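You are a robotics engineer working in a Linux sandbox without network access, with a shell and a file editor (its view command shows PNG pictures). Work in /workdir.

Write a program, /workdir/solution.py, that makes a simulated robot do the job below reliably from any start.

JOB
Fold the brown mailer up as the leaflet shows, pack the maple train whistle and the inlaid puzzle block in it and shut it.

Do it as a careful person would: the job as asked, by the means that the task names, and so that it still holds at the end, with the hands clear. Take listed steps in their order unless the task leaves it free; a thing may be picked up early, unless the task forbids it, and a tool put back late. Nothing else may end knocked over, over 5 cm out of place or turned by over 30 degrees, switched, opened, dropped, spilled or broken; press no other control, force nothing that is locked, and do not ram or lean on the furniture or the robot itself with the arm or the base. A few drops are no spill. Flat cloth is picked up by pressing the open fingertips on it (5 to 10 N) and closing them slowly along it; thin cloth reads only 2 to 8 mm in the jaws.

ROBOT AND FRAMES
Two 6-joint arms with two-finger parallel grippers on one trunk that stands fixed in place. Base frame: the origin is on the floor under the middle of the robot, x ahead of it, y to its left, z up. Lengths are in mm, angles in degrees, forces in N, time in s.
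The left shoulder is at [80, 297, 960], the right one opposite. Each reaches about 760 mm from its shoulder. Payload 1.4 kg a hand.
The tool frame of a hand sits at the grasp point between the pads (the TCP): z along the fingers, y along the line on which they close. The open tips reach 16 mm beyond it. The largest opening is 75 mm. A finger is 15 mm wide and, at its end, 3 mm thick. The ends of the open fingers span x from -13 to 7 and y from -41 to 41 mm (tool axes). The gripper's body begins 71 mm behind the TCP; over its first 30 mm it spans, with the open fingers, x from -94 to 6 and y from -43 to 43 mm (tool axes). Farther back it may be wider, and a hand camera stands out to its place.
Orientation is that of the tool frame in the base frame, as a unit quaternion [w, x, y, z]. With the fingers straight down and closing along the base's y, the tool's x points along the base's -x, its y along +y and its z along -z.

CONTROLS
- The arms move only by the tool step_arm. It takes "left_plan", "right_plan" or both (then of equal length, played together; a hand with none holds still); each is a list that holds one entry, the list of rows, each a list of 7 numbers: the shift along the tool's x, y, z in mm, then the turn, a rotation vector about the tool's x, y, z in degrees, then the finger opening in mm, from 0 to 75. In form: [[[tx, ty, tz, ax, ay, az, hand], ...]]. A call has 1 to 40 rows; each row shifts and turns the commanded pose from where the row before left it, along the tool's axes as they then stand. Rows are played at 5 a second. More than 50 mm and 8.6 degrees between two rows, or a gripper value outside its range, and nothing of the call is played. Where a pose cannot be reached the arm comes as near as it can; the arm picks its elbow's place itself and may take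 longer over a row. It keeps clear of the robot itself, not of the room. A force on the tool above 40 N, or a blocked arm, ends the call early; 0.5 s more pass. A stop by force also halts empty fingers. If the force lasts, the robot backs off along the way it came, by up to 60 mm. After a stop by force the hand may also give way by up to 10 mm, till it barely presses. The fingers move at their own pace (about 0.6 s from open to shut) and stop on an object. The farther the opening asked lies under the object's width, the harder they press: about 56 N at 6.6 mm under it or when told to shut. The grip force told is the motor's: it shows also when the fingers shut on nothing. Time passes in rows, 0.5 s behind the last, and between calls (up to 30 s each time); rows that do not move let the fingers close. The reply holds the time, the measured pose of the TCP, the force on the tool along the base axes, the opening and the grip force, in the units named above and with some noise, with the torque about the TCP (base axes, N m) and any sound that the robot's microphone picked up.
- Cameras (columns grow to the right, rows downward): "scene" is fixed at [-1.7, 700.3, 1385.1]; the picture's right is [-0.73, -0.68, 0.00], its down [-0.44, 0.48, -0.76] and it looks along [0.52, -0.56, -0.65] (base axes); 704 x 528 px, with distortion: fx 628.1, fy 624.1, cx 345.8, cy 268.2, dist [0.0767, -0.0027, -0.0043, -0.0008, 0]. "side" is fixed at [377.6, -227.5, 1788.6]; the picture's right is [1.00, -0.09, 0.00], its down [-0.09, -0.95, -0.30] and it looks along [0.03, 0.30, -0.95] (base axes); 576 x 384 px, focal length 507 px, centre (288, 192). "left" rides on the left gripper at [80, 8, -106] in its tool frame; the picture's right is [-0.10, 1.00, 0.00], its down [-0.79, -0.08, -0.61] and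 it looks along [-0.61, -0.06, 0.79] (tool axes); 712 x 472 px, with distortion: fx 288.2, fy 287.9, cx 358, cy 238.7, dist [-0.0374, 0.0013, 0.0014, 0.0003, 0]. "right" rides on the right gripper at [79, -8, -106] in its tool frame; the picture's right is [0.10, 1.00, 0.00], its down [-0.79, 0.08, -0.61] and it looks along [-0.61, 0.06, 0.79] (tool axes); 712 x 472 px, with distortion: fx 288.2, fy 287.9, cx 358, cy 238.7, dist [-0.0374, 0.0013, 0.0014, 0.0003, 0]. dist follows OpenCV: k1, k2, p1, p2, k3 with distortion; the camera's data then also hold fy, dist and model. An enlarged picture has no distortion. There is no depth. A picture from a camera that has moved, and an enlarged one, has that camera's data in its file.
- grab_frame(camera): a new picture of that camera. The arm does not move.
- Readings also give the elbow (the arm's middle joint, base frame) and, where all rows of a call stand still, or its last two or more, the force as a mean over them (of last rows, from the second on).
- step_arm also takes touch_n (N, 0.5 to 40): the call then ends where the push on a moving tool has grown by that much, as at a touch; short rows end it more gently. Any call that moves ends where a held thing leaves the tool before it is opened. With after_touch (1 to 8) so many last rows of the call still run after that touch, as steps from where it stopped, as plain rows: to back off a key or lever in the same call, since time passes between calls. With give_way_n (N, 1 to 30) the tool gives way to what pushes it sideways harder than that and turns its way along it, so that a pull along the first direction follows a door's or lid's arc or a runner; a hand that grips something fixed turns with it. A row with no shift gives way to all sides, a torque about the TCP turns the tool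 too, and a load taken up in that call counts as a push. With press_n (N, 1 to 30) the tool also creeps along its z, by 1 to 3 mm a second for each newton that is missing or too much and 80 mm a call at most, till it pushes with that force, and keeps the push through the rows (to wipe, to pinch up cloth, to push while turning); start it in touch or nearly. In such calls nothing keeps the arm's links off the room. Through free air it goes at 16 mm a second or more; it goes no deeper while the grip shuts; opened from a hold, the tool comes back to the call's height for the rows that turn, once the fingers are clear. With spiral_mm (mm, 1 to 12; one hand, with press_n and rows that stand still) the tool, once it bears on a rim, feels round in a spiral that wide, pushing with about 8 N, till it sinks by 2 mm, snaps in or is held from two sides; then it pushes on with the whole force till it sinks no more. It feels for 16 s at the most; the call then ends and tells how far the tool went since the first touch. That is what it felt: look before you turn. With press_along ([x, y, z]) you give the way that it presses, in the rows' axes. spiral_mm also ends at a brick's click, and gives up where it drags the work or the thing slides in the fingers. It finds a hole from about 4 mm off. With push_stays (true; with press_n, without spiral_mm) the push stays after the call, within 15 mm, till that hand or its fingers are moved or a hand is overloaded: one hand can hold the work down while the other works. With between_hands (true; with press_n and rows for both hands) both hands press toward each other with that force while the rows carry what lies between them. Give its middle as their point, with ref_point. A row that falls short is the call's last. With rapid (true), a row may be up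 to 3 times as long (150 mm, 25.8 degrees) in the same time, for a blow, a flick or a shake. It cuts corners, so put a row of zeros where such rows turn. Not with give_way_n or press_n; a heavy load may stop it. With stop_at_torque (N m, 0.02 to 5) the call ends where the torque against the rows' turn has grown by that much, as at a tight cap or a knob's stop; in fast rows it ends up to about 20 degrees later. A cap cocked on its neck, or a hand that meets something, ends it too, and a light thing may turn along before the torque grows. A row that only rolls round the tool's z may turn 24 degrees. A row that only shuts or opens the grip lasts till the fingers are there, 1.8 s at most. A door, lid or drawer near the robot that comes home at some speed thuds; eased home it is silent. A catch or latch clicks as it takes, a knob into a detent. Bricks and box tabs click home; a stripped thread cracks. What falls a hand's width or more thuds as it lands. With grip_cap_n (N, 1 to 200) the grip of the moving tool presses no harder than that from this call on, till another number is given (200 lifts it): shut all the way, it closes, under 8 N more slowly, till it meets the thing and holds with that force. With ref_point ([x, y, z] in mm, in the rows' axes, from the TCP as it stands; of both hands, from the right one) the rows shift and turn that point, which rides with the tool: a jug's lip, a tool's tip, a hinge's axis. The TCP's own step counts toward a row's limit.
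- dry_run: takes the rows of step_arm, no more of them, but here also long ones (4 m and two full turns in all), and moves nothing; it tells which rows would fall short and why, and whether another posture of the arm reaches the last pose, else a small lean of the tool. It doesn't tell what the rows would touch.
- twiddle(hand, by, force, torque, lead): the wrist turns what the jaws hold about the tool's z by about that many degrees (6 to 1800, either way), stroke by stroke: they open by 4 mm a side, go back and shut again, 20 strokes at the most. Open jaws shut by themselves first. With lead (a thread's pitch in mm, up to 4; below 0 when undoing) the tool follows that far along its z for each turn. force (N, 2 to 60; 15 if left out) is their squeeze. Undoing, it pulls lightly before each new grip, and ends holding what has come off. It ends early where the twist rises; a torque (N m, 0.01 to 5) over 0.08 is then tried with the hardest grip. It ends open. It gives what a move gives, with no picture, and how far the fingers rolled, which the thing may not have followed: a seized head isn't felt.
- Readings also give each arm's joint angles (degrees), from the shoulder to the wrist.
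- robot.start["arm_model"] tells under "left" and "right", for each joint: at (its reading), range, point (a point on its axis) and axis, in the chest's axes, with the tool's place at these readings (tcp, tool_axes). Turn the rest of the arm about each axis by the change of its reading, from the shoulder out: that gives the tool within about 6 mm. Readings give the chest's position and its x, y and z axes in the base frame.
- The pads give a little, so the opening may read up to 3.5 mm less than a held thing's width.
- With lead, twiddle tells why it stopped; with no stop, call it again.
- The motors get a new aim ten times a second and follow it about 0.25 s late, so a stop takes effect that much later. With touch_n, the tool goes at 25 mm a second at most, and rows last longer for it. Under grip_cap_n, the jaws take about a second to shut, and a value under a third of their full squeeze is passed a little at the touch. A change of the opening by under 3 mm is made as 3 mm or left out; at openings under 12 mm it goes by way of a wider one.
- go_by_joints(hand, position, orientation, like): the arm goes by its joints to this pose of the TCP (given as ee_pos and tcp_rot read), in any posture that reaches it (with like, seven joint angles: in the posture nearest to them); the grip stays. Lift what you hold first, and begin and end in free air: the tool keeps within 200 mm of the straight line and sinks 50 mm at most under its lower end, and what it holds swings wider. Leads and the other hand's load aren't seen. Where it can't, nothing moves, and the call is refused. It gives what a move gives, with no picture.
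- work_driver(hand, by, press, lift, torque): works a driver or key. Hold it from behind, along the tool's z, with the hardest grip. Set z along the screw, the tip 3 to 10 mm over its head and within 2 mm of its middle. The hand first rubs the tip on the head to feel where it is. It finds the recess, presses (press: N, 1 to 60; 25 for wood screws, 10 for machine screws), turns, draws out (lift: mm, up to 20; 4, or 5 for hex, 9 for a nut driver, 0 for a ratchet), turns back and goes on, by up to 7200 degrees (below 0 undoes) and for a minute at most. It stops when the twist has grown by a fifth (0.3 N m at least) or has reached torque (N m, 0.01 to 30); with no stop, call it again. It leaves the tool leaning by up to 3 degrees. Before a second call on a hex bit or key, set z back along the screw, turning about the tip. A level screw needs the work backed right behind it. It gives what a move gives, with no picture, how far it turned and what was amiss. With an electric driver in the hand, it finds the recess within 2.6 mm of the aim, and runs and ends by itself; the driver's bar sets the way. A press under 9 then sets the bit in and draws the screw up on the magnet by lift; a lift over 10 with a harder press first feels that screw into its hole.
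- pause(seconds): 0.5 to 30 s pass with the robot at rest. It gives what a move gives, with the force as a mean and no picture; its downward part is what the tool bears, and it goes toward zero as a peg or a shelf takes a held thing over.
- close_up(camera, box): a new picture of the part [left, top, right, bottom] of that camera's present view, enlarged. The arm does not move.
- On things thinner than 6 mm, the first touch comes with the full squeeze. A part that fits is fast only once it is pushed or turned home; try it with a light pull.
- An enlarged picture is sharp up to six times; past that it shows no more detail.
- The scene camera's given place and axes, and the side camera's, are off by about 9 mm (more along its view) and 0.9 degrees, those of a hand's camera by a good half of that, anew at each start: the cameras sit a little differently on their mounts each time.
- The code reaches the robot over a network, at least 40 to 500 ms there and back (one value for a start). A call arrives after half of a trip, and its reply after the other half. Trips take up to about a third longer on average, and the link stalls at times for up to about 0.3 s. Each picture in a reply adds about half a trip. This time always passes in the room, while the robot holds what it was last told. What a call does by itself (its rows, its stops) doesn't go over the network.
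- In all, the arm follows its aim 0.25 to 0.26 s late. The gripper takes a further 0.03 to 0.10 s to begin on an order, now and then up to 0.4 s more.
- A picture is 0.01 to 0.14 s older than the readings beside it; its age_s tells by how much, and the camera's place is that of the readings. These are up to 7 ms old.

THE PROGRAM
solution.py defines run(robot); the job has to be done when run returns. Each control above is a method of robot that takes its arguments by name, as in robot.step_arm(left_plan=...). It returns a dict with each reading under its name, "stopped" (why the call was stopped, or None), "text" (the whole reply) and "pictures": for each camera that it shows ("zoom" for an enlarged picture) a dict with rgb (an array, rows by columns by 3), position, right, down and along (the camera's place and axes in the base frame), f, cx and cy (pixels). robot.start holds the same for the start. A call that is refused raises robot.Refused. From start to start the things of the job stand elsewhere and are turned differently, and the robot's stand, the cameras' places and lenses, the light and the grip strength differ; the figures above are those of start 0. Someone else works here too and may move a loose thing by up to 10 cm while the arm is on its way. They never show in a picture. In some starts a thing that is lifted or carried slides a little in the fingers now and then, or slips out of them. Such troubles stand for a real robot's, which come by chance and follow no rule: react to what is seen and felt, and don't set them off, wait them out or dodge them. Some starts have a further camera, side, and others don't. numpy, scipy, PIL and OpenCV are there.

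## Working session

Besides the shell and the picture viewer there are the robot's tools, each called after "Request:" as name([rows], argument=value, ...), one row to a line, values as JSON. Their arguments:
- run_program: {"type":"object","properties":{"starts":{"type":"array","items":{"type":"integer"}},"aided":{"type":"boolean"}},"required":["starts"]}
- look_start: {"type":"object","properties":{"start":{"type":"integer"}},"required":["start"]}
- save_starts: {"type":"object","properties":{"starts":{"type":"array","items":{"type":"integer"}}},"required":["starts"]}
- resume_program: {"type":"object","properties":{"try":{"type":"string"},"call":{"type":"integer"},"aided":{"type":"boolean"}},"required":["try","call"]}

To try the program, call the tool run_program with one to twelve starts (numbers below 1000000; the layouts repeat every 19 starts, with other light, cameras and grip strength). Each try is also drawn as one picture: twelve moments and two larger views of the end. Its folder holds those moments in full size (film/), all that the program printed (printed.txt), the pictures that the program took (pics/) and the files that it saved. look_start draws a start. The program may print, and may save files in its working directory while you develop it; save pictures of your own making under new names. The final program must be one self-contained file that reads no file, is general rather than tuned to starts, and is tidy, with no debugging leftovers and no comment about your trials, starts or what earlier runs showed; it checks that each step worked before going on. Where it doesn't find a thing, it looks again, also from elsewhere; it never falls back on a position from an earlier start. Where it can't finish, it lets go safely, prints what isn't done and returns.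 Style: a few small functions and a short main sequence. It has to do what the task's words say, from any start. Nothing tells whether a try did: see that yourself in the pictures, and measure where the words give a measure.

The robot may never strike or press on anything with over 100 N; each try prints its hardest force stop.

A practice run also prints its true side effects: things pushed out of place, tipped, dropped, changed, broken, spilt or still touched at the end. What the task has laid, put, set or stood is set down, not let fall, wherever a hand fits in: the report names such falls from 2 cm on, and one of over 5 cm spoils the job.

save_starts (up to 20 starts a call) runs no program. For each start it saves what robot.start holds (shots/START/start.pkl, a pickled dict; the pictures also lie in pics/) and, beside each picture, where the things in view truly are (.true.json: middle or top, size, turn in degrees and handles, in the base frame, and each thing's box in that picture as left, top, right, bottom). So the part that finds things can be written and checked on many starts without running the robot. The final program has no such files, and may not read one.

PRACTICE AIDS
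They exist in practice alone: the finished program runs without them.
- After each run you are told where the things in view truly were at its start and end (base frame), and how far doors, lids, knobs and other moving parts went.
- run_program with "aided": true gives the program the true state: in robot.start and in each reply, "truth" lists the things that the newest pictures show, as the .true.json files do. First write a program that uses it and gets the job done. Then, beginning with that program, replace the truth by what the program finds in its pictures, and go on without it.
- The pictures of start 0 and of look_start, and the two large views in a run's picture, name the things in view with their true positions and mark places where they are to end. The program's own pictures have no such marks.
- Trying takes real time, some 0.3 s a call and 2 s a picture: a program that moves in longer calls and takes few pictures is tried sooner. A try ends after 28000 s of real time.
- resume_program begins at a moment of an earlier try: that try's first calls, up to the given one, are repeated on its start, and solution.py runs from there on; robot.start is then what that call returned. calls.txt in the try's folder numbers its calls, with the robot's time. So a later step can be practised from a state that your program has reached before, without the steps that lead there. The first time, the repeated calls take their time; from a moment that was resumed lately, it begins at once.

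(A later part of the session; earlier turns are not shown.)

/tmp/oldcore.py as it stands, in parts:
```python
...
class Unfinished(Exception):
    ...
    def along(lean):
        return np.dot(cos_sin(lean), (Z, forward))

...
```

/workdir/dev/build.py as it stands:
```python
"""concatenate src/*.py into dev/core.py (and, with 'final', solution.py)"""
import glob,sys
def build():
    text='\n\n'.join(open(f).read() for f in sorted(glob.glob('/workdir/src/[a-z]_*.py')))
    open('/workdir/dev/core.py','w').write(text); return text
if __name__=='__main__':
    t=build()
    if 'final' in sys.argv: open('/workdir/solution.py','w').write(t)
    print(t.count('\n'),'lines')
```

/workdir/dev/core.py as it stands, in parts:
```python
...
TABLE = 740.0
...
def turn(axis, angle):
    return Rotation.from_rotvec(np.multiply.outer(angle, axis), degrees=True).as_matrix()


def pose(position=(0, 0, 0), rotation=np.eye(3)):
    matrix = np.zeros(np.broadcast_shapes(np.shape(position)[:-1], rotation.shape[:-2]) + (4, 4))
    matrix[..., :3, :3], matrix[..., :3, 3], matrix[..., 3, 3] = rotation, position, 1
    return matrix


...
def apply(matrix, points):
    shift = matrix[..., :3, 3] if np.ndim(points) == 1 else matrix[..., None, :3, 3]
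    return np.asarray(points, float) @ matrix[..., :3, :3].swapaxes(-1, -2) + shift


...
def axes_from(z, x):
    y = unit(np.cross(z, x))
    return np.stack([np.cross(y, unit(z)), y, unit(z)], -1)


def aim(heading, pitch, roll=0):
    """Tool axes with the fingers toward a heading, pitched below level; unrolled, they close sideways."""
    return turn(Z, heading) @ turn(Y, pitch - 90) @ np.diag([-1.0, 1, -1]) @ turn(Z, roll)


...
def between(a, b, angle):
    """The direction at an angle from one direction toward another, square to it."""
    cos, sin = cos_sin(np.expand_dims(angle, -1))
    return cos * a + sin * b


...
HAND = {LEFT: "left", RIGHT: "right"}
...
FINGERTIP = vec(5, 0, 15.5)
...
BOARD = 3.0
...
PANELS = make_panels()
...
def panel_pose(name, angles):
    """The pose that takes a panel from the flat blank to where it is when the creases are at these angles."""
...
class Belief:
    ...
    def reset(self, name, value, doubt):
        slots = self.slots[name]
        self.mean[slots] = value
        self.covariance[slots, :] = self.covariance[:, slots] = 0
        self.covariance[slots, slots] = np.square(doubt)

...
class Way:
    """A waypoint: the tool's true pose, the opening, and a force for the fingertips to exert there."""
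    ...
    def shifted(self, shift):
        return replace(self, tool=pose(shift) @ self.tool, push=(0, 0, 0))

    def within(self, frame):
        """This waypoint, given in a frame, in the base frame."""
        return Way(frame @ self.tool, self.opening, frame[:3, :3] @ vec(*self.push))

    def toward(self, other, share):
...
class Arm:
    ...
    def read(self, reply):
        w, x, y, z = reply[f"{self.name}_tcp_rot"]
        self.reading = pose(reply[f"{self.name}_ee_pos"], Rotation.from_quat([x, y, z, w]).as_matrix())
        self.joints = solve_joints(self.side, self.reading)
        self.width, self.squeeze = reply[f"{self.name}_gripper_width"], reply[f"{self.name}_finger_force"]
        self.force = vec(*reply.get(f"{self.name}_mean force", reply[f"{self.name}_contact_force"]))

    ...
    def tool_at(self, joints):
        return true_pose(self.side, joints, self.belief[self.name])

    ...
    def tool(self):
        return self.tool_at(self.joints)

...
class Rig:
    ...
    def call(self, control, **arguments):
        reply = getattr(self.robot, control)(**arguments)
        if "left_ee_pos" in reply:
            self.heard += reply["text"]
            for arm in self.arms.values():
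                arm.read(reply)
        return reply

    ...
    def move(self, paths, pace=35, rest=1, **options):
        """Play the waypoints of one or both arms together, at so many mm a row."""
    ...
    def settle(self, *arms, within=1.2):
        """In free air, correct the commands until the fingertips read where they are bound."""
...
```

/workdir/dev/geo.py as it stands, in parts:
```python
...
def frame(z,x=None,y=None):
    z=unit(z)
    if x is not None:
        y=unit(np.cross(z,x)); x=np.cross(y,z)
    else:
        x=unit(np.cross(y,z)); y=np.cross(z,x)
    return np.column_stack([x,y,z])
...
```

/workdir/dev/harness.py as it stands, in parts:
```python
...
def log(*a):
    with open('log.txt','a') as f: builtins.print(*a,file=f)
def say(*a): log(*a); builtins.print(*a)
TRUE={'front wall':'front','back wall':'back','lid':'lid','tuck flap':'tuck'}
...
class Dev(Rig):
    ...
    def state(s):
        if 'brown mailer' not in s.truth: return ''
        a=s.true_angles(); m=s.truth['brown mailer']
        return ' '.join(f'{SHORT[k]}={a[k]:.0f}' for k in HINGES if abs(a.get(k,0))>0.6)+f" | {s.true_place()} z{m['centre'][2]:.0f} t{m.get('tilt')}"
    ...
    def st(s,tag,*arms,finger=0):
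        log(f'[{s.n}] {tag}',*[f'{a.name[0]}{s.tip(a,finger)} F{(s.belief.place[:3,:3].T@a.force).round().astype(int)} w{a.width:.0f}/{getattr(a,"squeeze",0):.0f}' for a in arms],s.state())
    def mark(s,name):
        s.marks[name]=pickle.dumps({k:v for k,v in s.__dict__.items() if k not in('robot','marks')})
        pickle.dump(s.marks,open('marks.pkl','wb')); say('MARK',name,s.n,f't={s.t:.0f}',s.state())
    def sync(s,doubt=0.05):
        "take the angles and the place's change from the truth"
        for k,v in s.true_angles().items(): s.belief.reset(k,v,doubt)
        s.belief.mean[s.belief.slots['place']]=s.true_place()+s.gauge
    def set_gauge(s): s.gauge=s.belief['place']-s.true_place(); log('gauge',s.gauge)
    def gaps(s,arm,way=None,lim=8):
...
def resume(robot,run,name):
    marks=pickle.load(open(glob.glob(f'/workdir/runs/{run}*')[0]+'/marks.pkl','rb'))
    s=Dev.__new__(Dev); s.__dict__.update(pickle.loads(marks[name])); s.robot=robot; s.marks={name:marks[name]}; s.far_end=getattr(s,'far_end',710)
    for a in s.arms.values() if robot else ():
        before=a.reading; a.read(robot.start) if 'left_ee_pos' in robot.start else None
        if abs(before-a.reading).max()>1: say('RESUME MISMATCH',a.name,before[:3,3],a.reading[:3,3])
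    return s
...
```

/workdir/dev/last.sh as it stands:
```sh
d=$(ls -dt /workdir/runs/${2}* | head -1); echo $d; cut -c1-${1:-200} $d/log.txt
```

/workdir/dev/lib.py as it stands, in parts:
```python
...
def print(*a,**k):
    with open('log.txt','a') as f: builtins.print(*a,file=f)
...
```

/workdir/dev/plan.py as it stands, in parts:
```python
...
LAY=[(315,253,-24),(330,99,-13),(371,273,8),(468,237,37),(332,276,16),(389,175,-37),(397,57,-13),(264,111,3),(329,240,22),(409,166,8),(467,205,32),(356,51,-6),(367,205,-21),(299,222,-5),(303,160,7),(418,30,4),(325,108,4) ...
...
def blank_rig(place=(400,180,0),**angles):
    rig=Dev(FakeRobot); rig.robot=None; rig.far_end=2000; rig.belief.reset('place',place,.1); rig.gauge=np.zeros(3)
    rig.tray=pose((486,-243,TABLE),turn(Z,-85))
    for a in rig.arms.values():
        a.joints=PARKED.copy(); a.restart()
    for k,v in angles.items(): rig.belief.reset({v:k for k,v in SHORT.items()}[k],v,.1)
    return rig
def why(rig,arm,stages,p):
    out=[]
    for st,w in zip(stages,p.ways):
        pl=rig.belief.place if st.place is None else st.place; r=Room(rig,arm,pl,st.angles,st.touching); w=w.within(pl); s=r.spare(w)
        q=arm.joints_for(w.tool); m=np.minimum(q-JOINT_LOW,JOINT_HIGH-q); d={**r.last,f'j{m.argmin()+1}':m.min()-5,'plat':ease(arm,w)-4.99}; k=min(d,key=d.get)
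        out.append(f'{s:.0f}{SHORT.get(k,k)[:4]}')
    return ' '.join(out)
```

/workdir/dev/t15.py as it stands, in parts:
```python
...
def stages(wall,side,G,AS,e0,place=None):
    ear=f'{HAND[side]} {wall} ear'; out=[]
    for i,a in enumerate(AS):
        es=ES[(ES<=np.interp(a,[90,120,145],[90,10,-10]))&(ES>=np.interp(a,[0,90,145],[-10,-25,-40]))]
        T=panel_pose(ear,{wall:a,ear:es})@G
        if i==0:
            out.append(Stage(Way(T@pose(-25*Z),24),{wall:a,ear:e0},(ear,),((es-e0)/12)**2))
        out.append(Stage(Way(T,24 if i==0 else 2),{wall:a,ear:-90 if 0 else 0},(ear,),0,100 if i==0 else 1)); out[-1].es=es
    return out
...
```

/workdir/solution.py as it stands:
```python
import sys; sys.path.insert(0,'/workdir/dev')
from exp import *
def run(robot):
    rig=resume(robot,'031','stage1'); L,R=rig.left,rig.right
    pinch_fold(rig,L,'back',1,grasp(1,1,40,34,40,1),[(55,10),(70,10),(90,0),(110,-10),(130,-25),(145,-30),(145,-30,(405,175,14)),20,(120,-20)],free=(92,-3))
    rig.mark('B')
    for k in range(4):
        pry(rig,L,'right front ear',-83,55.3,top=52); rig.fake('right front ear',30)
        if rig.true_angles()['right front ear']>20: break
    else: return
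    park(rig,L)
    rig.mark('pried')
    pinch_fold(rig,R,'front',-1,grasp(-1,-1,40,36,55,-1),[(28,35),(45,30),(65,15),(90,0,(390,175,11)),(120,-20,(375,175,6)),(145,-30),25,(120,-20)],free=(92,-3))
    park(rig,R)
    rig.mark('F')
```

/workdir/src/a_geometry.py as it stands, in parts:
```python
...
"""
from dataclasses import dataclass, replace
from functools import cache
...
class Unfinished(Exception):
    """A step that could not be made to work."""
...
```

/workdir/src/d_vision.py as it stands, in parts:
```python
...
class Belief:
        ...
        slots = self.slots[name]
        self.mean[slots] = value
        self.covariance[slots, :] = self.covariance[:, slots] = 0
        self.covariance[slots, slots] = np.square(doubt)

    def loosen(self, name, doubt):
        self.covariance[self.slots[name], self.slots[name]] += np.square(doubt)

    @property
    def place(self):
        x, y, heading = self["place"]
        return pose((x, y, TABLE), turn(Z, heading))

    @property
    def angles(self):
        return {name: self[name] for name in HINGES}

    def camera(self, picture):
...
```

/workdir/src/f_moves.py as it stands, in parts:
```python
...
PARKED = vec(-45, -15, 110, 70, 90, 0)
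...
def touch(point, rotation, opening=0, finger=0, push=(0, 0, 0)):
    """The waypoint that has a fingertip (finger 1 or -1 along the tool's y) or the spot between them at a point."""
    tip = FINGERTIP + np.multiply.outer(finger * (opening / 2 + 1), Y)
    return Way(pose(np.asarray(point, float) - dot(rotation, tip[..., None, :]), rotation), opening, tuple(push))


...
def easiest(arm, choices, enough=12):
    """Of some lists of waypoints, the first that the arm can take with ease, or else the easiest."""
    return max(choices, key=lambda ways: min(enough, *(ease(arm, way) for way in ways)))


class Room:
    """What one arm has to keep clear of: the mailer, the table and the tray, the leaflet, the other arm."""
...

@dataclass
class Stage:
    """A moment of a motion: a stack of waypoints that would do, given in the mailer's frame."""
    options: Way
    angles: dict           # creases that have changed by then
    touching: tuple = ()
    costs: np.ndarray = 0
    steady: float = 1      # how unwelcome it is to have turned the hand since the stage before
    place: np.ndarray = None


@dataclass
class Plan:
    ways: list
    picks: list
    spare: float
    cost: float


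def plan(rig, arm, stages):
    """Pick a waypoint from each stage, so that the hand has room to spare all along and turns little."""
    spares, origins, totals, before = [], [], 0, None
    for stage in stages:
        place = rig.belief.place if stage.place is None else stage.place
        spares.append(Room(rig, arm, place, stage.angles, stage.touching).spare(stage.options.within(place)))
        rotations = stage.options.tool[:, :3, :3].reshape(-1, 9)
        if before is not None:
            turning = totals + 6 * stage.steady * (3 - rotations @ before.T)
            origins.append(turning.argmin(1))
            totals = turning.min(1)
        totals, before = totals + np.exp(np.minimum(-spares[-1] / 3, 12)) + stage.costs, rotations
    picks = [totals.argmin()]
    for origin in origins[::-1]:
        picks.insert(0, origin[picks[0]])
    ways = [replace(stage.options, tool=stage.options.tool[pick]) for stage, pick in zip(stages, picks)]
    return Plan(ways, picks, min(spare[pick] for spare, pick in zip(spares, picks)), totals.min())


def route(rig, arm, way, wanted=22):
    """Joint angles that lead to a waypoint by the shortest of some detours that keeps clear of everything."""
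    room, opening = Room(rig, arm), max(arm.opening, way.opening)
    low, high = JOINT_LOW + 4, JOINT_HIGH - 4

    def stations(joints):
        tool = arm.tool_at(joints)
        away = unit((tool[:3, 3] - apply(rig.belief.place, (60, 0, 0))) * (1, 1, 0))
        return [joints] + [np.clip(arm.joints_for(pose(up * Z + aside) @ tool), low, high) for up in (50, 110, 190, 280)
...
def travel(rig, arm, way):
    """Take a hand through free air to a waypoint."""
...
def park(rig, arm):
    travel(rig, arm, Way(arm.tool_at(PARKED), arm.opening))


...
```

```bash
cd /workdir; python3 - <<'E'
s=open('src/f_moves.py').read()
a=s.index('@dataclass\nclass Stage'); b=s.index('def route')
s=s[:a]+'''@dataclass
class Stage:
    """A moment of a motion: a stack of waypoints that would do, given in the mailer's frame."""
    options: Way
    angles: dict                  # the creases that have changed by then
    touching: tuple = ()
    costs: np.ndarray = 0
    families: np.ndarray = 0      # from stage to stage, a plan keeps to one family
    place: np.ndarray = None


@dataclass
class Plan:
    arm: Arm
    ways: list
    picks: list
    spares: list
    cost: float


def plan(rig, arm, stages, limit=np.inf):
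    """Pick a waypoint from each stage, so that the hand has room to spare all along and turns little.

    The plan ends early at a stage that would take its cost over the limit."""
    spares, origins, totals, before = [], [], 0, None
    for stage in stages:
        place = rig.belief.place if stage.place is None else stage.place
        spare = Room(rig, arm, place, stage.angles, stage.touching).spare(stage.options.within(place))
        rotations = stage.options.tool[:, :3, :3].reshape(-1, 9)
        arrivals = np.zeros((len(spare), 1))
        if before:
            arrivals = totals + 6 * (3 - rotations @ before[0].T) + 1e6 * np.not_equal.outer(stage.families, before[1])
        sums = arrivals.min(1) + np.exp(np.minimum(-spare / 3, 10)) + stage.costs
        if before and sums.min() > limit:
            break
        totals, before = sums, (rotations, stage.families)
        spares.append(spare)
        origins.append(arrivals.argmin(1))
    picks = [totals.argmin()]
    for origin in origins[:0:-1]:
        picks.insert(0, origin[picks[0]])
    ways = [replace(stage.options, tool=stage.options.tool[pick]) for stage, pick in zip(stages, picks)]
    return Plan(arm, ways, picks, [spare[pick] for spare, pick in zip(spares, picks)], totals.min())


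def grid(*ranges):
    """All combinations of some values, as one flat array for each range."""
    return [values.ravel() for values in np.meshgrid(*ranges, indexing="ij")]


'''+s[b:]
open('src/f_moves.py','w').write(s)
E
cat > src/g_walls.py <<'E'
# ---------------------------------------------------------------- lifting flat panels, moving the blank, raising walls

OUTWARD = {"front": -1, "back": 1}
EAR_LENGTH = 55.3


def ear_of(wall, side):
    return f"{HAND[side]} {wall} ear"


def springs_back_to(angle):
    """Where a crease comes to rest after it has been folded this far."""
    return 0.57 * angle - 6.6


def pry_plan(rig, arm, name, along, width):
    """With one fingertip in a flat panel's crease and one at its edge, the hand leans over and takes the edge along."""
    panel = PANELS[name]
    crease = panel_pose(panel.parent, rig.belief.angles) @ pose(panel.hinge * (1, 1, 0) + along * X,
                                                                axes_from(Z, np.cross(panel.axis, Z)))
    heading, pitch = grid((90, -90), range(45, 130, 5))

    def stage(lean, height, opening, push=0):
        rotation = turn(Y, lean) @ aim(heading, pitch)
        ways = touch((10, 0, height), rotation, opening, np.sign(rotation[:, 0, 1]), (0, 0, -push)).within(crease)
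        return Stage(ways, {}, ("table", *PANELS), ((pitch - 90) / 40) ** 2, np.arange(len(pitch)))

    span = width + 10
    return plan(rig, arm, [stage(-3.5, 15, 75), stage(-3.5, 3, 75, 12), stage(-3.5, 3, span, 12), stage(-1.5, 3, span, 12),
                           stage(12, 3, width, 12), stage(52, 3, width - 3, 12), stage(52, 15, 75), stage(20, 60, 75)])


def pry(rig, found):
    arm = found.arm
    hover, down, closed, levelled, begun, leaning, loose, clear = (way.within(rig.belief.place) for way in found.ways)
    travel(rig, arm, hover)
    rig.settle(arm)
    rig.move({arm: [replace(down, push=(0, 0, 0)), down]}, pace=6, rest=2)
    shutting = [closed] * 2 + [closed.toward(levelled, share) for share in np.linspace(0, 1, 10)]
    rig.move({arm: [replace(way, opening=0) for way in shutting]}, grip_cap_n=6)
    rig.st("caught", arm)
    leans = [levelled.toward(begun, 0.4), levelled.toward(begun, 0.7), begun, leaning]
    rig.move({arm: [replace(way, opening=0) for way in leans]}, pace=12)
    rig.st("leant", arm)
    rig.move({arm: [replace(leaning, opening=75, push=(0, 0, -3)), loose, clear]}, grip_cap_n=200)


def ear_stages(rig, wall, side, folds, places=None):
    """Stages that pinch an ear's corner and then carry its wall through some angles, the ear bending as suits the arm."""
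    ear, angles = ear_of(wall, side), rig.belief.angles
    slant, flip, bend = grid(range(30, 111, 10), (1, -1), range(-40, 81, 5))
    corner = np.column_stack([OUTWARD[wall] * (59 + np.interp(slant, (0, 45, 90), (48, 40, 27))),
                              side * (95 + np.interp(slant, (0, 45, 90), (20, 35, 47))), np.full(len(slant), BOARD / 2)])
    fingers = -between(OUTWARD[wall] * X, side * Y, slant)
    grasps, families = pose(corner, axes_from(fingers, flip[:, None] * np.cross(Z, fingers))), slant * flip
    now, first = panel_pose(ear, angles) @ grasps, panel_pose(ear, {wall: folds[0], ear: bend}) @ grasps
    around = pose(apply(now, -7 * Z) - apply(first, -7 * Z)) @ first
    lower_tip = apply(around, FINGERTIP)[:, 2] - 17 * abs(around[:, 2, 1])
    around = pose(np.clip(7 - lower_tip, 0, 9)[:, None] * around[:, :3, 1] * np.sign(around[:, 2:3, 1])) @ around
    askew = 0.004 * ((bend - angles[ear]) ** 2 + (folds[0] - angles[wall]) ** 2)
    stages = [Stage(Way(pose(-35 * now[:, :3, 2]) @ around, 32), {}, (ear,), askew, families),
              Stage(Way(around, 32), {}, (ear,), askew, families)]
    for fold, place in zip(folds, places or [None] * len(folds)):
        least, most = np.interp(fold, (0, 90, 145), (-10, -25, -40)), np.interp(fold, (90, 120, 145), (80, 10, -10))
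        stages.append(Stage(Way(panel_pose(ear, {wall: fold, ear: bend}) @ grasps, 0), {wall: fold}, (ear,),
                            1e3 * ((bend < least) | (bend > most)), families, place))
    return stages


def pinch(rig, arm, outside, around, held):
    """Bring the open fingers round a panel's edge and shut them on it; tells whether they hold it."""
    travel(rig, arm, outside)
    rig.settle(arm)
    rig.move({arm: [around]}, pace=8, rest=2)
    rig.st("around", arm)
    rig.move({arm: [around.toward(held, share) for share in (0.25, 0.5, 0.75, 1)]}, pace=8, rest=3, grip_cap_n=200)
    if arm.squeeze < 25:
        rig.st("weak", arm)
        rig.move({arm: [replace(held, opening=20)]}, rest=2, grip_cap_n=100)
        rig.move({arm: [held]}, rest=3)
    rig.st("shut", arm)
    return arm.width > 0.8


def let_go(rig, arm, way):
    """Open the fingers on the way to a waypoint and draw them back from there."""
    way = replace(way, opening=32, push=(0, 0, 0))
    rig.move({arm: [replace(arm.way, opening=20, push=(0, 0, 0)), way]}, pace=15)
    back = easiest(arm, [[way.shifted(up * Z - (45 - up) * way.tool[:3, 2])] for up in (0, 20, 40)])
    rig.move({arm: back}, pace=15)
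    rig.st("away", arm)


def wall_plans(rig, wall):
    """Ways to fold a wall farther by one of its ears, with the angles that they pass; the best first."""
    angles, found = rig.belief.angles, []
    for side in HAND:
        if angles[wall] + angles[ear_of(wall, side)] > 18:
            for head_start in (0, 15, 30) if angles[wall] > 12 else (0,):
                folds = np.r_[angles[wall] + head_start:138:14, 145]
                stages = ear_stages(rig, wall, side, folds)
                found += [(plan(rig, arm, stages, limit=25), folds) for arm in rig.arms.values()]
    found = [(each, folds[:len(each.ways) - 2]) for each, folds in found if len(each.ways) > 3]
    return sorted(found, key=lambda item: item[0].cost - item[1][-1])


def fold_by_ear(rig, found, folds):
    arm, (outside, around, *ways) = found.arm, (way.within(rig.belief.place) for way in found.ways)
    if pinch(rig, arm, outside, around, ways[0]):
        for way in ways[1:]:
            rig.move({arm: [replace(way, push=(0, 0, -3))]}, pace=12, rest=0)
            rig.st("fold", arm)
        rig.call("pause", seconds=25)
        rest = springs_back_to(folds[-1])
        rig.move({arm: [replace(way, push=(0, 0, -1.5)) for way, fold in zip(ways, folds) if fold > rest + 22][::-1]}, pace=12)
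        rig.st("back", arm)
        ways = [ways[abs(folds - rest - 8).argmin()]]
    let_go(rig, arm, ways[0])


def shift_plans(rig, side, wall, target):
    """Ways to drag the blank to a place, or part of the way, by a lifted ear of a flat wall; the best first."""
    places = [pose((x, y, TABLE), turn(Z, heading)) for x, y, heading in np.linspace(rig.belief["place"], target, 6)]
    stages = ear_stages(rig, wall, side, [rig.belief[wall]] * len(places), places)
    return sorted(((plan(rig, arm, stages, limit=25), places) for arm in rig.arms.values()),
                  key=lambda item: item[0].cost - 15 * len(item[0].ways))


def shift_by_ear(rig, found, places):
    arm, (outside, around, *ways) = found.arm, map(Way.within, found.ways, places[:1] * 2 + places)
    if pinch(rig, arm, outside, around, ways[0]):
        rig.move({arm: ways}, pace=15)
        rig.st("dragged", arm)
    let_go(rig, arm, arm.way)
E
cat > dev/t17.py <<'E'
from plan import *
def desc(p,st=None,rig=None): return f'{p.arm.name[0]} n{len(p.ways)} c{p.cost:.0f} '+(f'phi{st[0].families[p.picks[0]]} '+why(rig,p.arm,st,p) if st else '')
for i,pl in enumerate(LAY):
    out=[]
    for side in (1,-1):
        rig=blank_rig(pl); rig.tray=pose((0,-900,0)); ear=ear_of('back',side)
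        pr=min((pry_plan(rig,a,ear,83,55.3) for a in rig.arms.values()),key=lambda p:p.cost)
        rig.belief.reset(ear,30,.1); tg=(min(400,pl[0]+5),max(170,pl[1]) if i in(0,2,3,4,8,10,13,17) else 170,18)
        p,places=shift_plans(rig,side,'back',tg)[0]
        out.append(f'{side:2d}: pry {pr.arm.name[0]} c{pr.cost:.0f} drag {desc(p)}')
    rig=blank_rig(tg,Lb=30); rig.tray=pose((0,-900,0)); w=wall_plans(rig,'back')
    print(i,pl,*out,'| at',tg,[(desc(p),f[-1]) for p,f in w[:1]])
E
cd dev; python3 build.py; time python3 t17.py
```

```text
935 lines
0 (315, 253, -24)  1: pry l c5 drag l n8 c2  -1: pry l c5 drag r n8 c1  | at (320, 253, 18) [('l n8 c8 ', np.float64(70.0))]
1 (330, 99, -13)  1: pry l c5 drag l n8 c0  -1: pry l c5 drag r n8 c0  | at (335, 170, 18) [('l n9 c16 ', np.float64(84.0))]
2 (371, 273, 8)  1: pry l c5 drag l n8 c0  -1: pry l c5 drag r n8 c0  | at (376, 273, 18) [('l n8 c11 ', np.float64(70.0))]
3 (468, 237, 37)  1: pry l c8 drag l n8 c0  -1: pry l c10 drag r n1 c11263  | at (400, 237, 18) [('l n8 c10 ', np.float64(70.0))]
4 (332, 276, 16)  1: pry l c5 drag l n8 c0  -1: pry l c5 drag r n8 c0  | at (337, 276, 18) [('l n8 c11 ', np.float64(70.0))]
5 (389, 175, -37)  1: pry l c5 drag l n8 c9  -1: pry l c5 drag r n8 c1  | at (394, 170, 18) [('l n8 c8 ', np.float64(70.0))]
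6 (397, 57, -13)  1: pry l c6 drag l n8 c0  -1: pry l c7 drag r n8 c0  | at (400, 170, 18) [('l n8 c8 ', np.float64(70.0))]
7 (264, 111, 3)  1: pry l c5 drag l n8 c0  -1: pry l c5 drag r n8 c0  | at (269, 170, 18) [('l n7 c5 ', np.float64(56.0))]
8 (329, 240, 22)  1: pry l c5 drag l n8 c0  -1: pry l c5 drag r n8 c0  | at (334, 240, 18) [('l n8 c7 ', np.float64(70.0))]
9 (409, 166, 8)  1: pry l c6 drag l n8 c0  -1: pry l c6 drag r n8 c0  | at (400, 170, 18) [('l n8 c8 ', np.float64(70.0))]
10 (467, 205, 32)  1: pry l c8 drag l n8 c0  -1: pry l c10 drag r n1 c16985  | at (400, 205, 18) [('l n8 c9 ', np.float64(70.0))]
11 (356, 51, -6)  1: pry l c6 drag l n8 c0  -1: pry l c7 drag r n8 c0  | at (361, 170, 18) [('l n8 c4 ', np.float64(70.0))]
12 (367, 205, -21)  1: pry l c5 drag l n8 c1  -1: pry l c5 drag r n8 c0  | at (372, 170, 18) [('l n8 c5 ', np.float64(70.0))]
13 (299, 222, -5)  1: pry l c5 drag l n8 c0  -1: pry l c5 drag r n8 c0  | at (304, 222, 18) [('l n9 c24 ', np.float64(84.0))]
14 (303, 160, 7)  1: pry l c5 drag l n8 c0  -1: pry l c5 drag r n8 c0  | at (308, 170, 18) [('l n9 c15 ', np.float64(84.0))]
15 (418, 30, 4)  1: pry l c10 drag l n8 c0  -1: pry r c11 drag r n8 c0  | at (400, 170, 18) [('l n8 c8 ', np.float64(70.0))]
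16 (325, 108, 4)  1: pry l c6 drag l n8 c0  -1: pry l c5 drag r n8 c0  | at (330, 170, 18) [('l n9 c15 ', np.float64(84.0))]
17 (472, 242, -39)  1: pry l c8 drag l n1 c680  -1: pry l c7 drag r n8 c1  | at (400, 242, 18) [('l n8 c11 ', np.float64(70.0))]
18 (276, 164, 26)  1: pry l c5 drag l n8 c1  -1: pry l c5 drag r n8 c0  | at (281, 170, 18) [('l n7 c4 ', np.float64(56.0))]
real	0m36.893s
user	1m7.070s
sys	0m2.267s
```

```bash
cd /workdir; cat >> src/g_walls.py <<'E'


def lift_ear(rig, wall, worth):
    """Pry up the ear of a flat wall that would be worth most once it is up."""
    def merit(side):
        with rig.belief.supposing({ear_of(wall, side): 30}):
            return worth(side)

    choices = [(pry_plan(rig, arm, ear_of(wall, side), OUTWARD[wall] * 83, EAR_LENGTH), merit(side))
               for side in HAND for arm in rig.arms.values()]
    pry(rig, max(choices, key=lambda choice: choice[1] - choice[0].cost)[0])


def off_place(rig, target):
    off = abs(rig.belief["place"] - target)
    return max(off / (12, 15, 5))


def shift_flat(rig, wall, target):
    """One step toward having the blank at a place, while a wall of it is still flat."""
    def merit(item):
        return 15 * len(item[0].ways) - item[0].cost

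    lifted = [side for side in HAND if rig.belief[ear_of(wall, side)] > 18]
    found = [item for side in lifted for item in shift_plans(rig, side, wall, target) if len(item[0].ways) > 4]
    if found:
        shift_by_ear(rig, *max(found, key=merit))
    else:
        lift_ear(rig, wall, lambda side: merit(shift_plans(rig, side, wall, target)[0]) - 1e3 * (side in lifted))


def raise_wall(rig, wall, target):
    for _ in range(10):
        rig.observe()
        if rig.belief[wall] > 72:
            return
        if rig.belief[wall] < 12 and off_place(rig, target) > 1:
            shift_flat(rig, wall, target)
        elif found := wall_plans(rig, wall):
            log(found[0][0].arm.name, found[0][1], found[0][0].cost, np.round(found[0][0].spares))
            fold_by_ear(rig, *found[0])
        else:
            lift_ear(rig, wall, lambda side: max([folds[-1] - each.cost for each, folds in wall_plans(rig, wall)] + [0]))
        for arm in rig.arms.values():
            park(rig, arm)
    raise Unfinished(f"the {wall} wall does not stand")
E
python3 - <<'E'
s=open('/workdir/src/d_vision.py').read()
s=s.replace('''    @property
    def place(self):''','''    @contextmanager
    def supposing(self, changes):
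        known = self.mean.copy()
        for name, value in changes.items():
            self.mean[self.slots[name]] = value
        yield
        self.mean = known

    @property
    def place(self):''')
open('/workdir/src/d_vision.py','w').write(s)
s=open('/workdir/src/a_geometry.py').read()
s=s.replace("from dataclasses","from contextlib import contextmanager\nfrom dataclasses")
open('/workdir/src/a_geometry.py','w').write(s)
s=open('/workdir/src/f_moves.py').read()
s=s.replace('''    travel(rig, arm, Way(arm.tool_at(PARKED), arm.opening))''','''    if abs(arm.goal - PARKED).max() > 3:
        travel(rig, arm, Way(arm.tool_at(PARKED), arm.opening))''')
open('/workdir/src/f_moves.py','w').write(s)
s=open('/workdir/dev/harness.py').read()
s=s.replace("    def set_gauge(s)","    def observe(s): s.sync(); log(f'[{s.n}] t={s.t:.0f} observe',s.state())\n    def set_gauge(s)")
s=s.replace("def say(","core.log=log\ndef say(")
open('/workdir/dev/harness.py','w').write(s)
E
cd dev; python3 build.py; cd ..; cat > solution.py <<'E'
import sys; sys.path.insert(0,'/workdir/dev')
from plan import *
def run(robot):
    rig=resume(robot,'020','cal'); L,R=rig.left,rig.right
    raise_wall(rig,'back',(400,170,18)); rig.mark('B')
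    raise_wall(rig,'front',(400,170,18)); rig.mark('F')
E
```

```text
991 lines
```

Request:
resume_program(try="020_start9", call=27, aided=true)

```text
start 9: the program ran to its end; ended at 471 s after 123 calls; force stops 0; side effects: none; picture: runs/039_start9/film.png
truly, at the start (base frame, mm): brown mailer middle [409.0, 166.0, 741.0], turned -82.0 degrees; maple train whistle middle [441.0, -247.0, 752.0], turned -82.0 degrees; brown mailer inside top [413.0, 167.0, 743.0], turned -82.0 degrees; inlaid puzzle block middle [528.0, -239.0, 752.0], turned -89.0 degrees; brown mailer front wall middle [322.0, 154.0, 741.0], turned to 0.0 degrees (shut 90.0, open 0.0); brown mailer right front ear middle [340.0, 34.0, 741.0], turned to -0.0 degrees (shut 90.0, open 0.0); brown mailer left front ear middle [305.0, 274.0, 741.0], turned to -0.0 degrees (shut 90.0, open 0.0); brown mailer right outer wall middle [427.0, 40.0, 741.0], turned to -0.0 degrees (shut 90.0, open 0.0); brown mailer right wall top middle [432.0, 7.0, 741.0], turned to 0.0 degrees (shut 90.0, open 0.0); brown mailer left outer wall middle [390.0, 293.0, 741.0], turned to -0.0 degrees (shut 90.0, open 0.0); brown mailer back wall middle [497.0, 179.0, 741.0], turned to -0.0 degrees (shut 90.0, open 0.0); brown mailer right inner wall middle [437.0, -25.0, 741.0], turned to 0.0 degrees (shut 90.0, open 0.0); brown mailer left wall top middle [386.0, 326.0, 741.0], turned to 0.0 degrees (shut 90.0, open 0.0); brown mailer right back ear middle [513.0, 59.0, 741.0], turned to 0.0 degrees (shut 90.0, open 0.0); brown mailer left inner wall middle [381.0, 357.0, 741.0], turned to 0.0 degrees (shut 90.0, open 0.0); brown mailer left back ear middle [478.0, 299.0, 741.0],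 turned to 0.0 degrees (shut 90.0, open 0.0)
truly, at the end (base frame, mm): brown mailer middle [422.0, 194.0, 741.0], turned -74.0 degrees; maple train whistle middle [441.0, -247.0, 752.0], turned -82.0 degrees; brown mailer inside top [426.0, 195.0, 743.0], turned -74.0 degrees; inlaid puzzle block middle [528.0, -239.0, 752.0], turned -89.0 degrees; brown mailer left front ear middle [324.0, 291.0, 769.0], turned to -13.7 degrees (shut 90.0, open 0.0); brown mailer left inner wall middle [369.0, 380.0, 743.0], turned to 0.0 degrees (shut 90.0, open 0.0); brown mailer left lid wing middle [474.0, 323.0, 856.0], turned to 0.1 degrees (shut 90.0, open 0.0); brown mailer left wall top middle [377.0, 349.0, 742.0], turned to 0.0 degrees (shut 90.0, open 0.0); brown mailer left outer wall middle [386.0, 317.0, 742.0], turned to 0.6 degrees (shut 90.0, open 0.0); brown mailer left back ear middle [453.0, 329.0, 768.0], turned to -4.4 degrees (shut 90.0, open 0.0); brown mailer tuck flap middle [522.0, 223.0, 936.0], turned to -0.0 degrees (shut 90.0, open 0.0); brown mailer front wall middle [363.0, 177.0, 771.0], turned to 85.2 degrees (shut 90.0, open 0.0); brown mailer lid middle [504.0, 218.0, 855.0], turned to 0.2 degrees (shut 90.0, open 0.0); brown mailer back wall middle [485.0, 213.0, 770.0], turned to 76.7 degrees (shut 90.0, open 0.0)
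truly, parts that move: brown mailer front wall turns from 90 (shut) to 0 (open) degrees: 0 at the start, -1.2 to 142.7 on the way, 85.2 at the end; brown mailer right front ear turns from 90 (shut) to 0 (open) degrees: -0 at the start, -16.5 to 62.5 on the way, -3.6 at the end; brown mailer left front ear turns from 90 (shut) to 0 (open) degrees: -0 at the start, -28.8 to 0.3 on the way, -13.7 at the end; brown mailer right outer wall turns from 90 (shut) to 0 (open) degrees: -0 at the start, -2.7 to 2.3 on the way, 0.1 at the end; brown mailer right wall top turns from 90 (shut) to 0 (open) degrees: 0 at the start, 0 to 3.7 on the way, 1.1 at the end; brown mailer left outer wall turns from 90 (shut) to 0 (open) degrees: -0 at the start, -0 to 1.2 on the way, 0.6 at the end; brown mailer back wall turns from 90 (shut) to 0 (open) degrees: -0 at the start, -0.5 to 142.3 on the way, 76.7 at the end; brown mailer right inner wall turns from 90 (shut) to 0 (open) degrees: 0 at the start, 0 to 0.3 on the way, 0.3 at the end
MARK B 77 t=229 F=1 B=84 lid=1 Lb=-5 Rb=-1 | [393. 140.  22.] z741 t0
MARK F 150 t=471 F=85 B=77 Lf=-14 Lb=-4 RT=1 Rf=-4 Rb=-1 | [422. 194.  16.] z741 t0
```

```bash
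cd /workdir; sh dev/last.sh 150
```

```text
/workdir/runs/039_start9
[27] t=67 observe  | [409. 166.   8.] z741 t0
[31] caught l[ 85.5 123.2   1.5] F[-2  3 14] w60/7 Lb=1 | [409. 170.   8.] z742 t0
[32] leant l[ 85.2 107.4  23.9] F[-1  3 11] w50/8 Lb=55 | [409. 166.   8.] z742 t0
[34] t=90 observe Lb=24 | [408. 165.   9.] z742 t0
[40] around l[ 83.9 118.9  23.7] F[ 3  2 -2] w32/0 Lb=24 | [408. 165.   9.] z742 t0
[41] shut l[ 84.8 121.1  19.4] F[2 1 0] w2/53 Lb=29 | [409. 163.   8.] z742 t0
[42] dragged l[ 57.9 138.6  19.8] F[2 0 0] w2/53 Lb=29 | [399. 166.  17.] z742 t0
[44] away l[ 43.8 174.7  40.9] F[ 0 -1 -1] w32/0 Lb=25 | [399. 166.  17.] z742 t0
[45] t=115 observe Lb=25 | [399. 166.  17.] z742 t0
left [-0.3 13.7 27.7 41.7 55.7 69.7] 7.065706326453768 [ 4.  2. 17. 25. 25. 25. 15. -4.]
[50] around l[ 80.5 121.7  19.8] F[ 4  3 -1] w32/0 Lb=25 | [399. 166.  17.] z742 t0
[51] shut l[ 81.2 117.4  21.1] F[4 1 0] w2/53 Lb=38 | [402. 166.  17.] z742 t0
[52] fold l[ 71.5 115.2  27.3] F[ 6  1 -1] w2/53 B=11 Lb=50 | [398. 166.  18.] z742 t0
[53] fold l[ 61.4 111.1  33.1] F[3 0 2] w2/53 B=25 Lb=59 | [397. 164.  19.] z741 t0
[54] fold l[ 52.1 106.3  35.9] F[3 0 1] w2/53 B=39 Lb=69 | [397. 164.  19.] z741 t0
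[55] fold l[ 43.8 103.   34.7] F[1 0 3] w2/52 B=53 Lb=74 | [398. 164.  18.] z742 t0
[56] fold l[38.3 98.8 31.7] F[1 1 4] w2/53 B=68 Lb=79 | [401. 163.  18.] z741 t0
[58] back l[ 47.4 102.4  35.6] F[-1 -1  0] w2/53 B=55 Lb=74 | [401. 163.  18.] z741 t0
[60] away l[ 35.6 120.1  75.3] F[ 3 -1 -2] w32/0 B=33 Lb=45 | [395. 150.  23.] z741 t0
[61] t=168 observe B=33 Lb=45 | [395. 150.  23.] z741 t0
left [ 48.2  62.2  76.2  90.2 104.2 118.2 132.2 145. ] 15.541123092034844 [1. 5. 4. 4. 4. 6. 7. 8. 8. 8.]
[64] around l[ 76.1 103.9  37.5] F[0 0 2] w32/0 B=33 Lb=44 | [395. 150.  23.] z741 t0
[65] shut l[ 78.6 113.3  30.4] F[-2 -1  2] w2/53 B=47 lid=1 Lb=7 | [389. 145.  21.] z741 t0
[66] fold l[ 73.  113.7  33.6] F[2 0 2] w2/53 B=60 lid=1 Lb=3 | [389. 145.  21.] z742 t0
[67] fold l[ 67.7 112.3  35.4] F[3 0 2] w2/53 B=74 lid=1 Lb=-6 | [389. 145.  21.] z742 t0
[68] fold l[ 63.8 111.1  37. ] F[3 1 0] w2/53 B=88 lid=1 Lb=-15 | [389. 145.  20.] z741 t0
[69] fold l[ 54.2 109.6  38.9] F[3 1 0] w2/53 B=103 lid=1 Lb=-21 | [389. 143.  21.] z742 t0
[70] fold l[ 43.6 108.4  37.9] F[1 0 1] w2/53 B=116 lid=1 Lb=-28 | [388. 140.  22.] z741 t0
[71] fold l[ 35.  108.1  35.5] F[1 1 3] w2/53 B=130 lid=1 Lb=-28 | [389. 140.  23.] z741 t0
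[72] fold l[ 29.2 106.3  32.8] F[0 2 6] w2/53 F=1 B=141 lid=1 Lb=-27 Rb=-6 | [391. 138.  23.] z742 t1
[74] back l[ 55.4 108.4  38.8] F[-2 -1  3] w2/53 F=1 B=104 lid=1 Lb=-24 Rb=-1 | [393. 140.  22.] z741 t0
[76] away l[ 75.7 140.4  68.4] F[ 0  0 -1] w32/0 F=1 B=84 lid=1 Lb=-5 Rb=-1 | [393. 140.  22.] z741 t0
[77] t=229 observe F=1 B=84 lid=1 Lb=-5 Rb=-1 | [393. 140.  22.] z741 t0
MARK B 77 t=229 F=1 B=84 lid=1 Lb=-5 Rb=-1 | [393. 140.  22.] z741 t0
[77] t=229 observe F=1 B=84 lid=1 Lb=-5 Rb=-1 | [393. 140.  22.] z741 t0
[82] caught l[ -81.6 -122.4    4.2] F[-2  0 11] w56/4 B=83 lid=1 Lb=-5 Rf=2 Rb=-1 | [393. 138.  22.] z742 t0
[83] leant l[-81.3 -93.    6.2] F[ 0 -2  6] w0/0 B=81 lid=1 Lb=-5 Rb=-1 | [393. 141.  22.] z741 t0
[85] t=258 observe B=80 lid=1 Lb=-5 Rb=-1 | [394. 145.  21.] z742 t0
[92] caught l[ -80.8 -122.8    4.1] F[ 2 -4 11] w56/7 B=80 Lb=-5 Rf=2 Rb=-1 | [394. 143.  21.] z742 t0
[93] leant l[ -80.7 -102.2   15.6] F[ 1 -1  9] w27/0 B=80 Lb=-5 Rf=8 Rb=-1 | [394. 146.  21.] z742 t0
[95] t=288 observe B=79 Lb=-5 Rf=8 Rb=-1 | [394. 148.  20.] z741 t0
[102] caught l[ -82.  -120.7    4. ] F[ 1 -4 10] w58/6 B=79 Lb=-5 Rf=9 Rb=-1 | [394. 147.  20.] z742 t0
[103] leant l[ -81.4 -104.8   25.3] F[ 0 -4 10] w50/4 B=79 Lb=-5 Rf=62 Rb=-1 | [394. 150.  20.] z742 t0
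[105] t=317 observe B=79 Lb=-5 Rf=28 Rb=-1 | [394. 152.  19.] z742 t0
[111] around r[ -91.1 -122.4   21.9] F[ 1 -1  1] w32/0 B=79 Lb=-5 Rf=28 Rb=-1 | [394. 152.  19.] z742 t0
[112] shut r[ -90.8 -124.5   17.8] F[-3  1  2] w2/53 B=78 Lb=-5 Rf=30 Rb=-1 | [395. 154.  19.] z742 t0
[113] dragged r[ -81.3 -107.8   17.7] F[ 0 -1  1] w2/53 F=1 B=78 Lb=-5 Rf=29 Rb=-1 | [403. 170.  17.] z741 t0
[115] away r[ -82.9 -146.7   37.9] F[ 0  0 -1] w32/0 F=1 B=78 Lb=-5 Rf=29 Rb=-1 | [403. 170.  17.] z741 t0
[116] t=343 observe F=1 B=78 Lb=-5 Rf=29 Rb=-1 | [403. 170.  17.] z741 t0
right [  0.9  14.9  28.9  42.9  56.9  70.9  84.9  98.9 112.9 126.9] 15.745524212962266 [-5.  1.  3. 14. 14. 14. 14. 14. 14. 11.  6. -5.]
!! platform 117 right 3
!! platform 118 right 3
!! platform 119 right 3
!! platform 120 right 3
!! platform 121 right 3
[122] around r[ -80.6 -107.    37.8] F[-1 -1  2] w32/0 F=1 B=78 Lb=-5 Rf=31 Rb=-1 | [415. 191.  19.] z743 t2
[123] shut r[ -80.1 -108.8   33.3] F[1 0 0] w2/53 F=-1 B=76 LO=1 Lb=-5 Rf=38 Rb=-1 | [410. 195.  21.] z745 t2
[124] fold r[ -74.6 -112.4   33.3] F[-1 -1  0] w2/53 F=11 B=76 Lb=-5 Rf=34 Rb=-1 | [407. 195.  21.] z743 t1
[125] fold r[ -64.5 -113.1   42.7] F[0 1 0] w2/53 F=19 B=76 Lb=-5 Rf=27 Rb=-1 | [409. 199.  22.] z746 t4
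[126] fold r[ -57.3 -114.6   43.5] F[-3 -1  3] w2/53 F=33 B=76 Lb=-5 Rf=21 Rb=-1 | [410. 200.  23.] z745 t3
[127] fold r[ -50.7 -116.4   42.4] F[-3 -1  2] w2/53 F=48 B=76 Lb=-5 RO=1 Rf=16 Rb=-1 | [409. 200.  23.] z745 t2
[128] fold r[ -45.  -116.4   41.1] F[-5  0  3] w2/53 F=62 B=76 Lb=-5 RO=2 Rf=11 Rb=-1 | [410. 200.  22.] z745 t2
[129] fold r[ -39.9 -115.9   40.9] F[-5  0  3] w2/53 F=77 B=76 Lb=-5 RO=2 Rf=5 Rb=-1 | [410. 200.  22.] z747 t3
[130] fold r[ -36.6 -115.3   41.6] F[-4  0  4] w2/53 F=90 B=76 Lb=-5 RO=2 RT=2 Rf=-5 Rb=-1 | [412. 202.  22.] z750 t4
[131] fold r[ -29.2 -113.1   42.1] F[-4  0  4] w2/53 F=103 B=76 Lb=-5 RO=2 RT=3 Rf=-8 Rb=-1 | [416. 205.  20.] z753 t5
[132] fold r[ -25.6 -113.2   30.8] F[-1  0  2] w2/53 F=116 B=76 Lb=-5 RO=2 RT=1 Rf=-6 Rb=-1 | [438. 204.  12.] z745 t2
[134] back r[ -43.5 -112.4   47.8] F[1 0 2] w2/53 F=96 B=77 Lb=-5 RO=2 RT=4 Rb=-1 | [405. 195.  16.] z756 t6
[136] away r[ -55.8 -143.2   75.6] F[ 1  1 -1] w33/0 F=70 B=77 Lb=-5 RO=1 RT=1 Rf=11 Rb=-1 | [420. 195.  15.] z741 t0
[137] t=409 observe F=70 B=77 Lb=-4 RO=1 RT=1 Rf=11 Rb=-1 | [420. 195.  15.] z741 t0
left [ 70.2  84.2  98.2 112.2 126.2 145. ] 3.4137481184285825 [ 8. 10. 10. 17. 19. 19. 19.  3.]
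[139] around l[-70.2 122.8  24.6] F[-1  0  1] w32/0 F=70 B=77 Lb=-4 RO=1 RT=1 Rf=11 Rb=-1 | [420. 195.  15.] z741 t0
[140] shut l[-70.5 123.1  23.9] F[0 1 3] w2/52 F=71 B=76 Lf=-6 Lb=-4 RT=1 Rf=11 Rb=-1 | [420. 195.  15.] z742 t0
[141] fold l[-67.9 122.9  25. ] F[0 2 4] w2/53 F=85 B=76 Lf=-10 Lb=-4 RT=1 Rf=11 Rb=-1 | [420. 195.  16.] z742 t0
[142] fold l[-66.1 121.   26.6] F[-4 -1  2] w2/53 F=99 B=76 Lf=-14 Lb=-4 RT=1 Rf=11 Rb=-1 | [420. 194.  16.] z741 t0
[143] fold l[-57.5 119.9  27.4] F[-2 -1  2] w2/53 F=112 B=76 Lf=-20 Lb=-4 RO=-3 RT=1 Rf=11 Rb=-1 | [424. 194.  15.] z743 t1
[144] fold l[-49.9 119.3  28.3] F[-1  0  2] w2/53 F=124 B=76 LO=1 Lf=-25 Lb=-4 RO=-2 RT=1 Rf=5 Rb=-1 | [426. 194.  15.] z742 t1
[145] fold l[-42.7 117.7  32.4] F[-4 -1  5] w2/53 F=140 B=76 LO=1 Lf=-28 Lb=-4 RO=-2 RT=1 Rf=-4 Rb=-1 | [428. 194.  15.] z745 t3
[147] back l[-62.3 122.1  27.1] F[2 0 0] w2/54 F=98 B=77 Lf=-14 Lb=-4 RT=1 Rf=-4 Rb=-1 | [422. 194.  16.] z742 t0
[149] away l[-76.1 158.6  55.4] F[-2 -2  1] w32/0 F=85 B=77 Lf=-14 Lb=-4 RT=1 Rf=-4 Rb=-1 | [422. 194.  16.] z741 t0
[150] t=471 observe F=85 B=77 Lf=-14 Lb=-4 RT=1 Rf=-4 Rb=-1 | [422. 194.  16.] z741 t0
MARK F 150 t=471 F=85 B=77 Lf=-14 Lb=-4 RT=1 Rf=-4 Rb=-1 | [422. 194.  16.] z741 t0
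```

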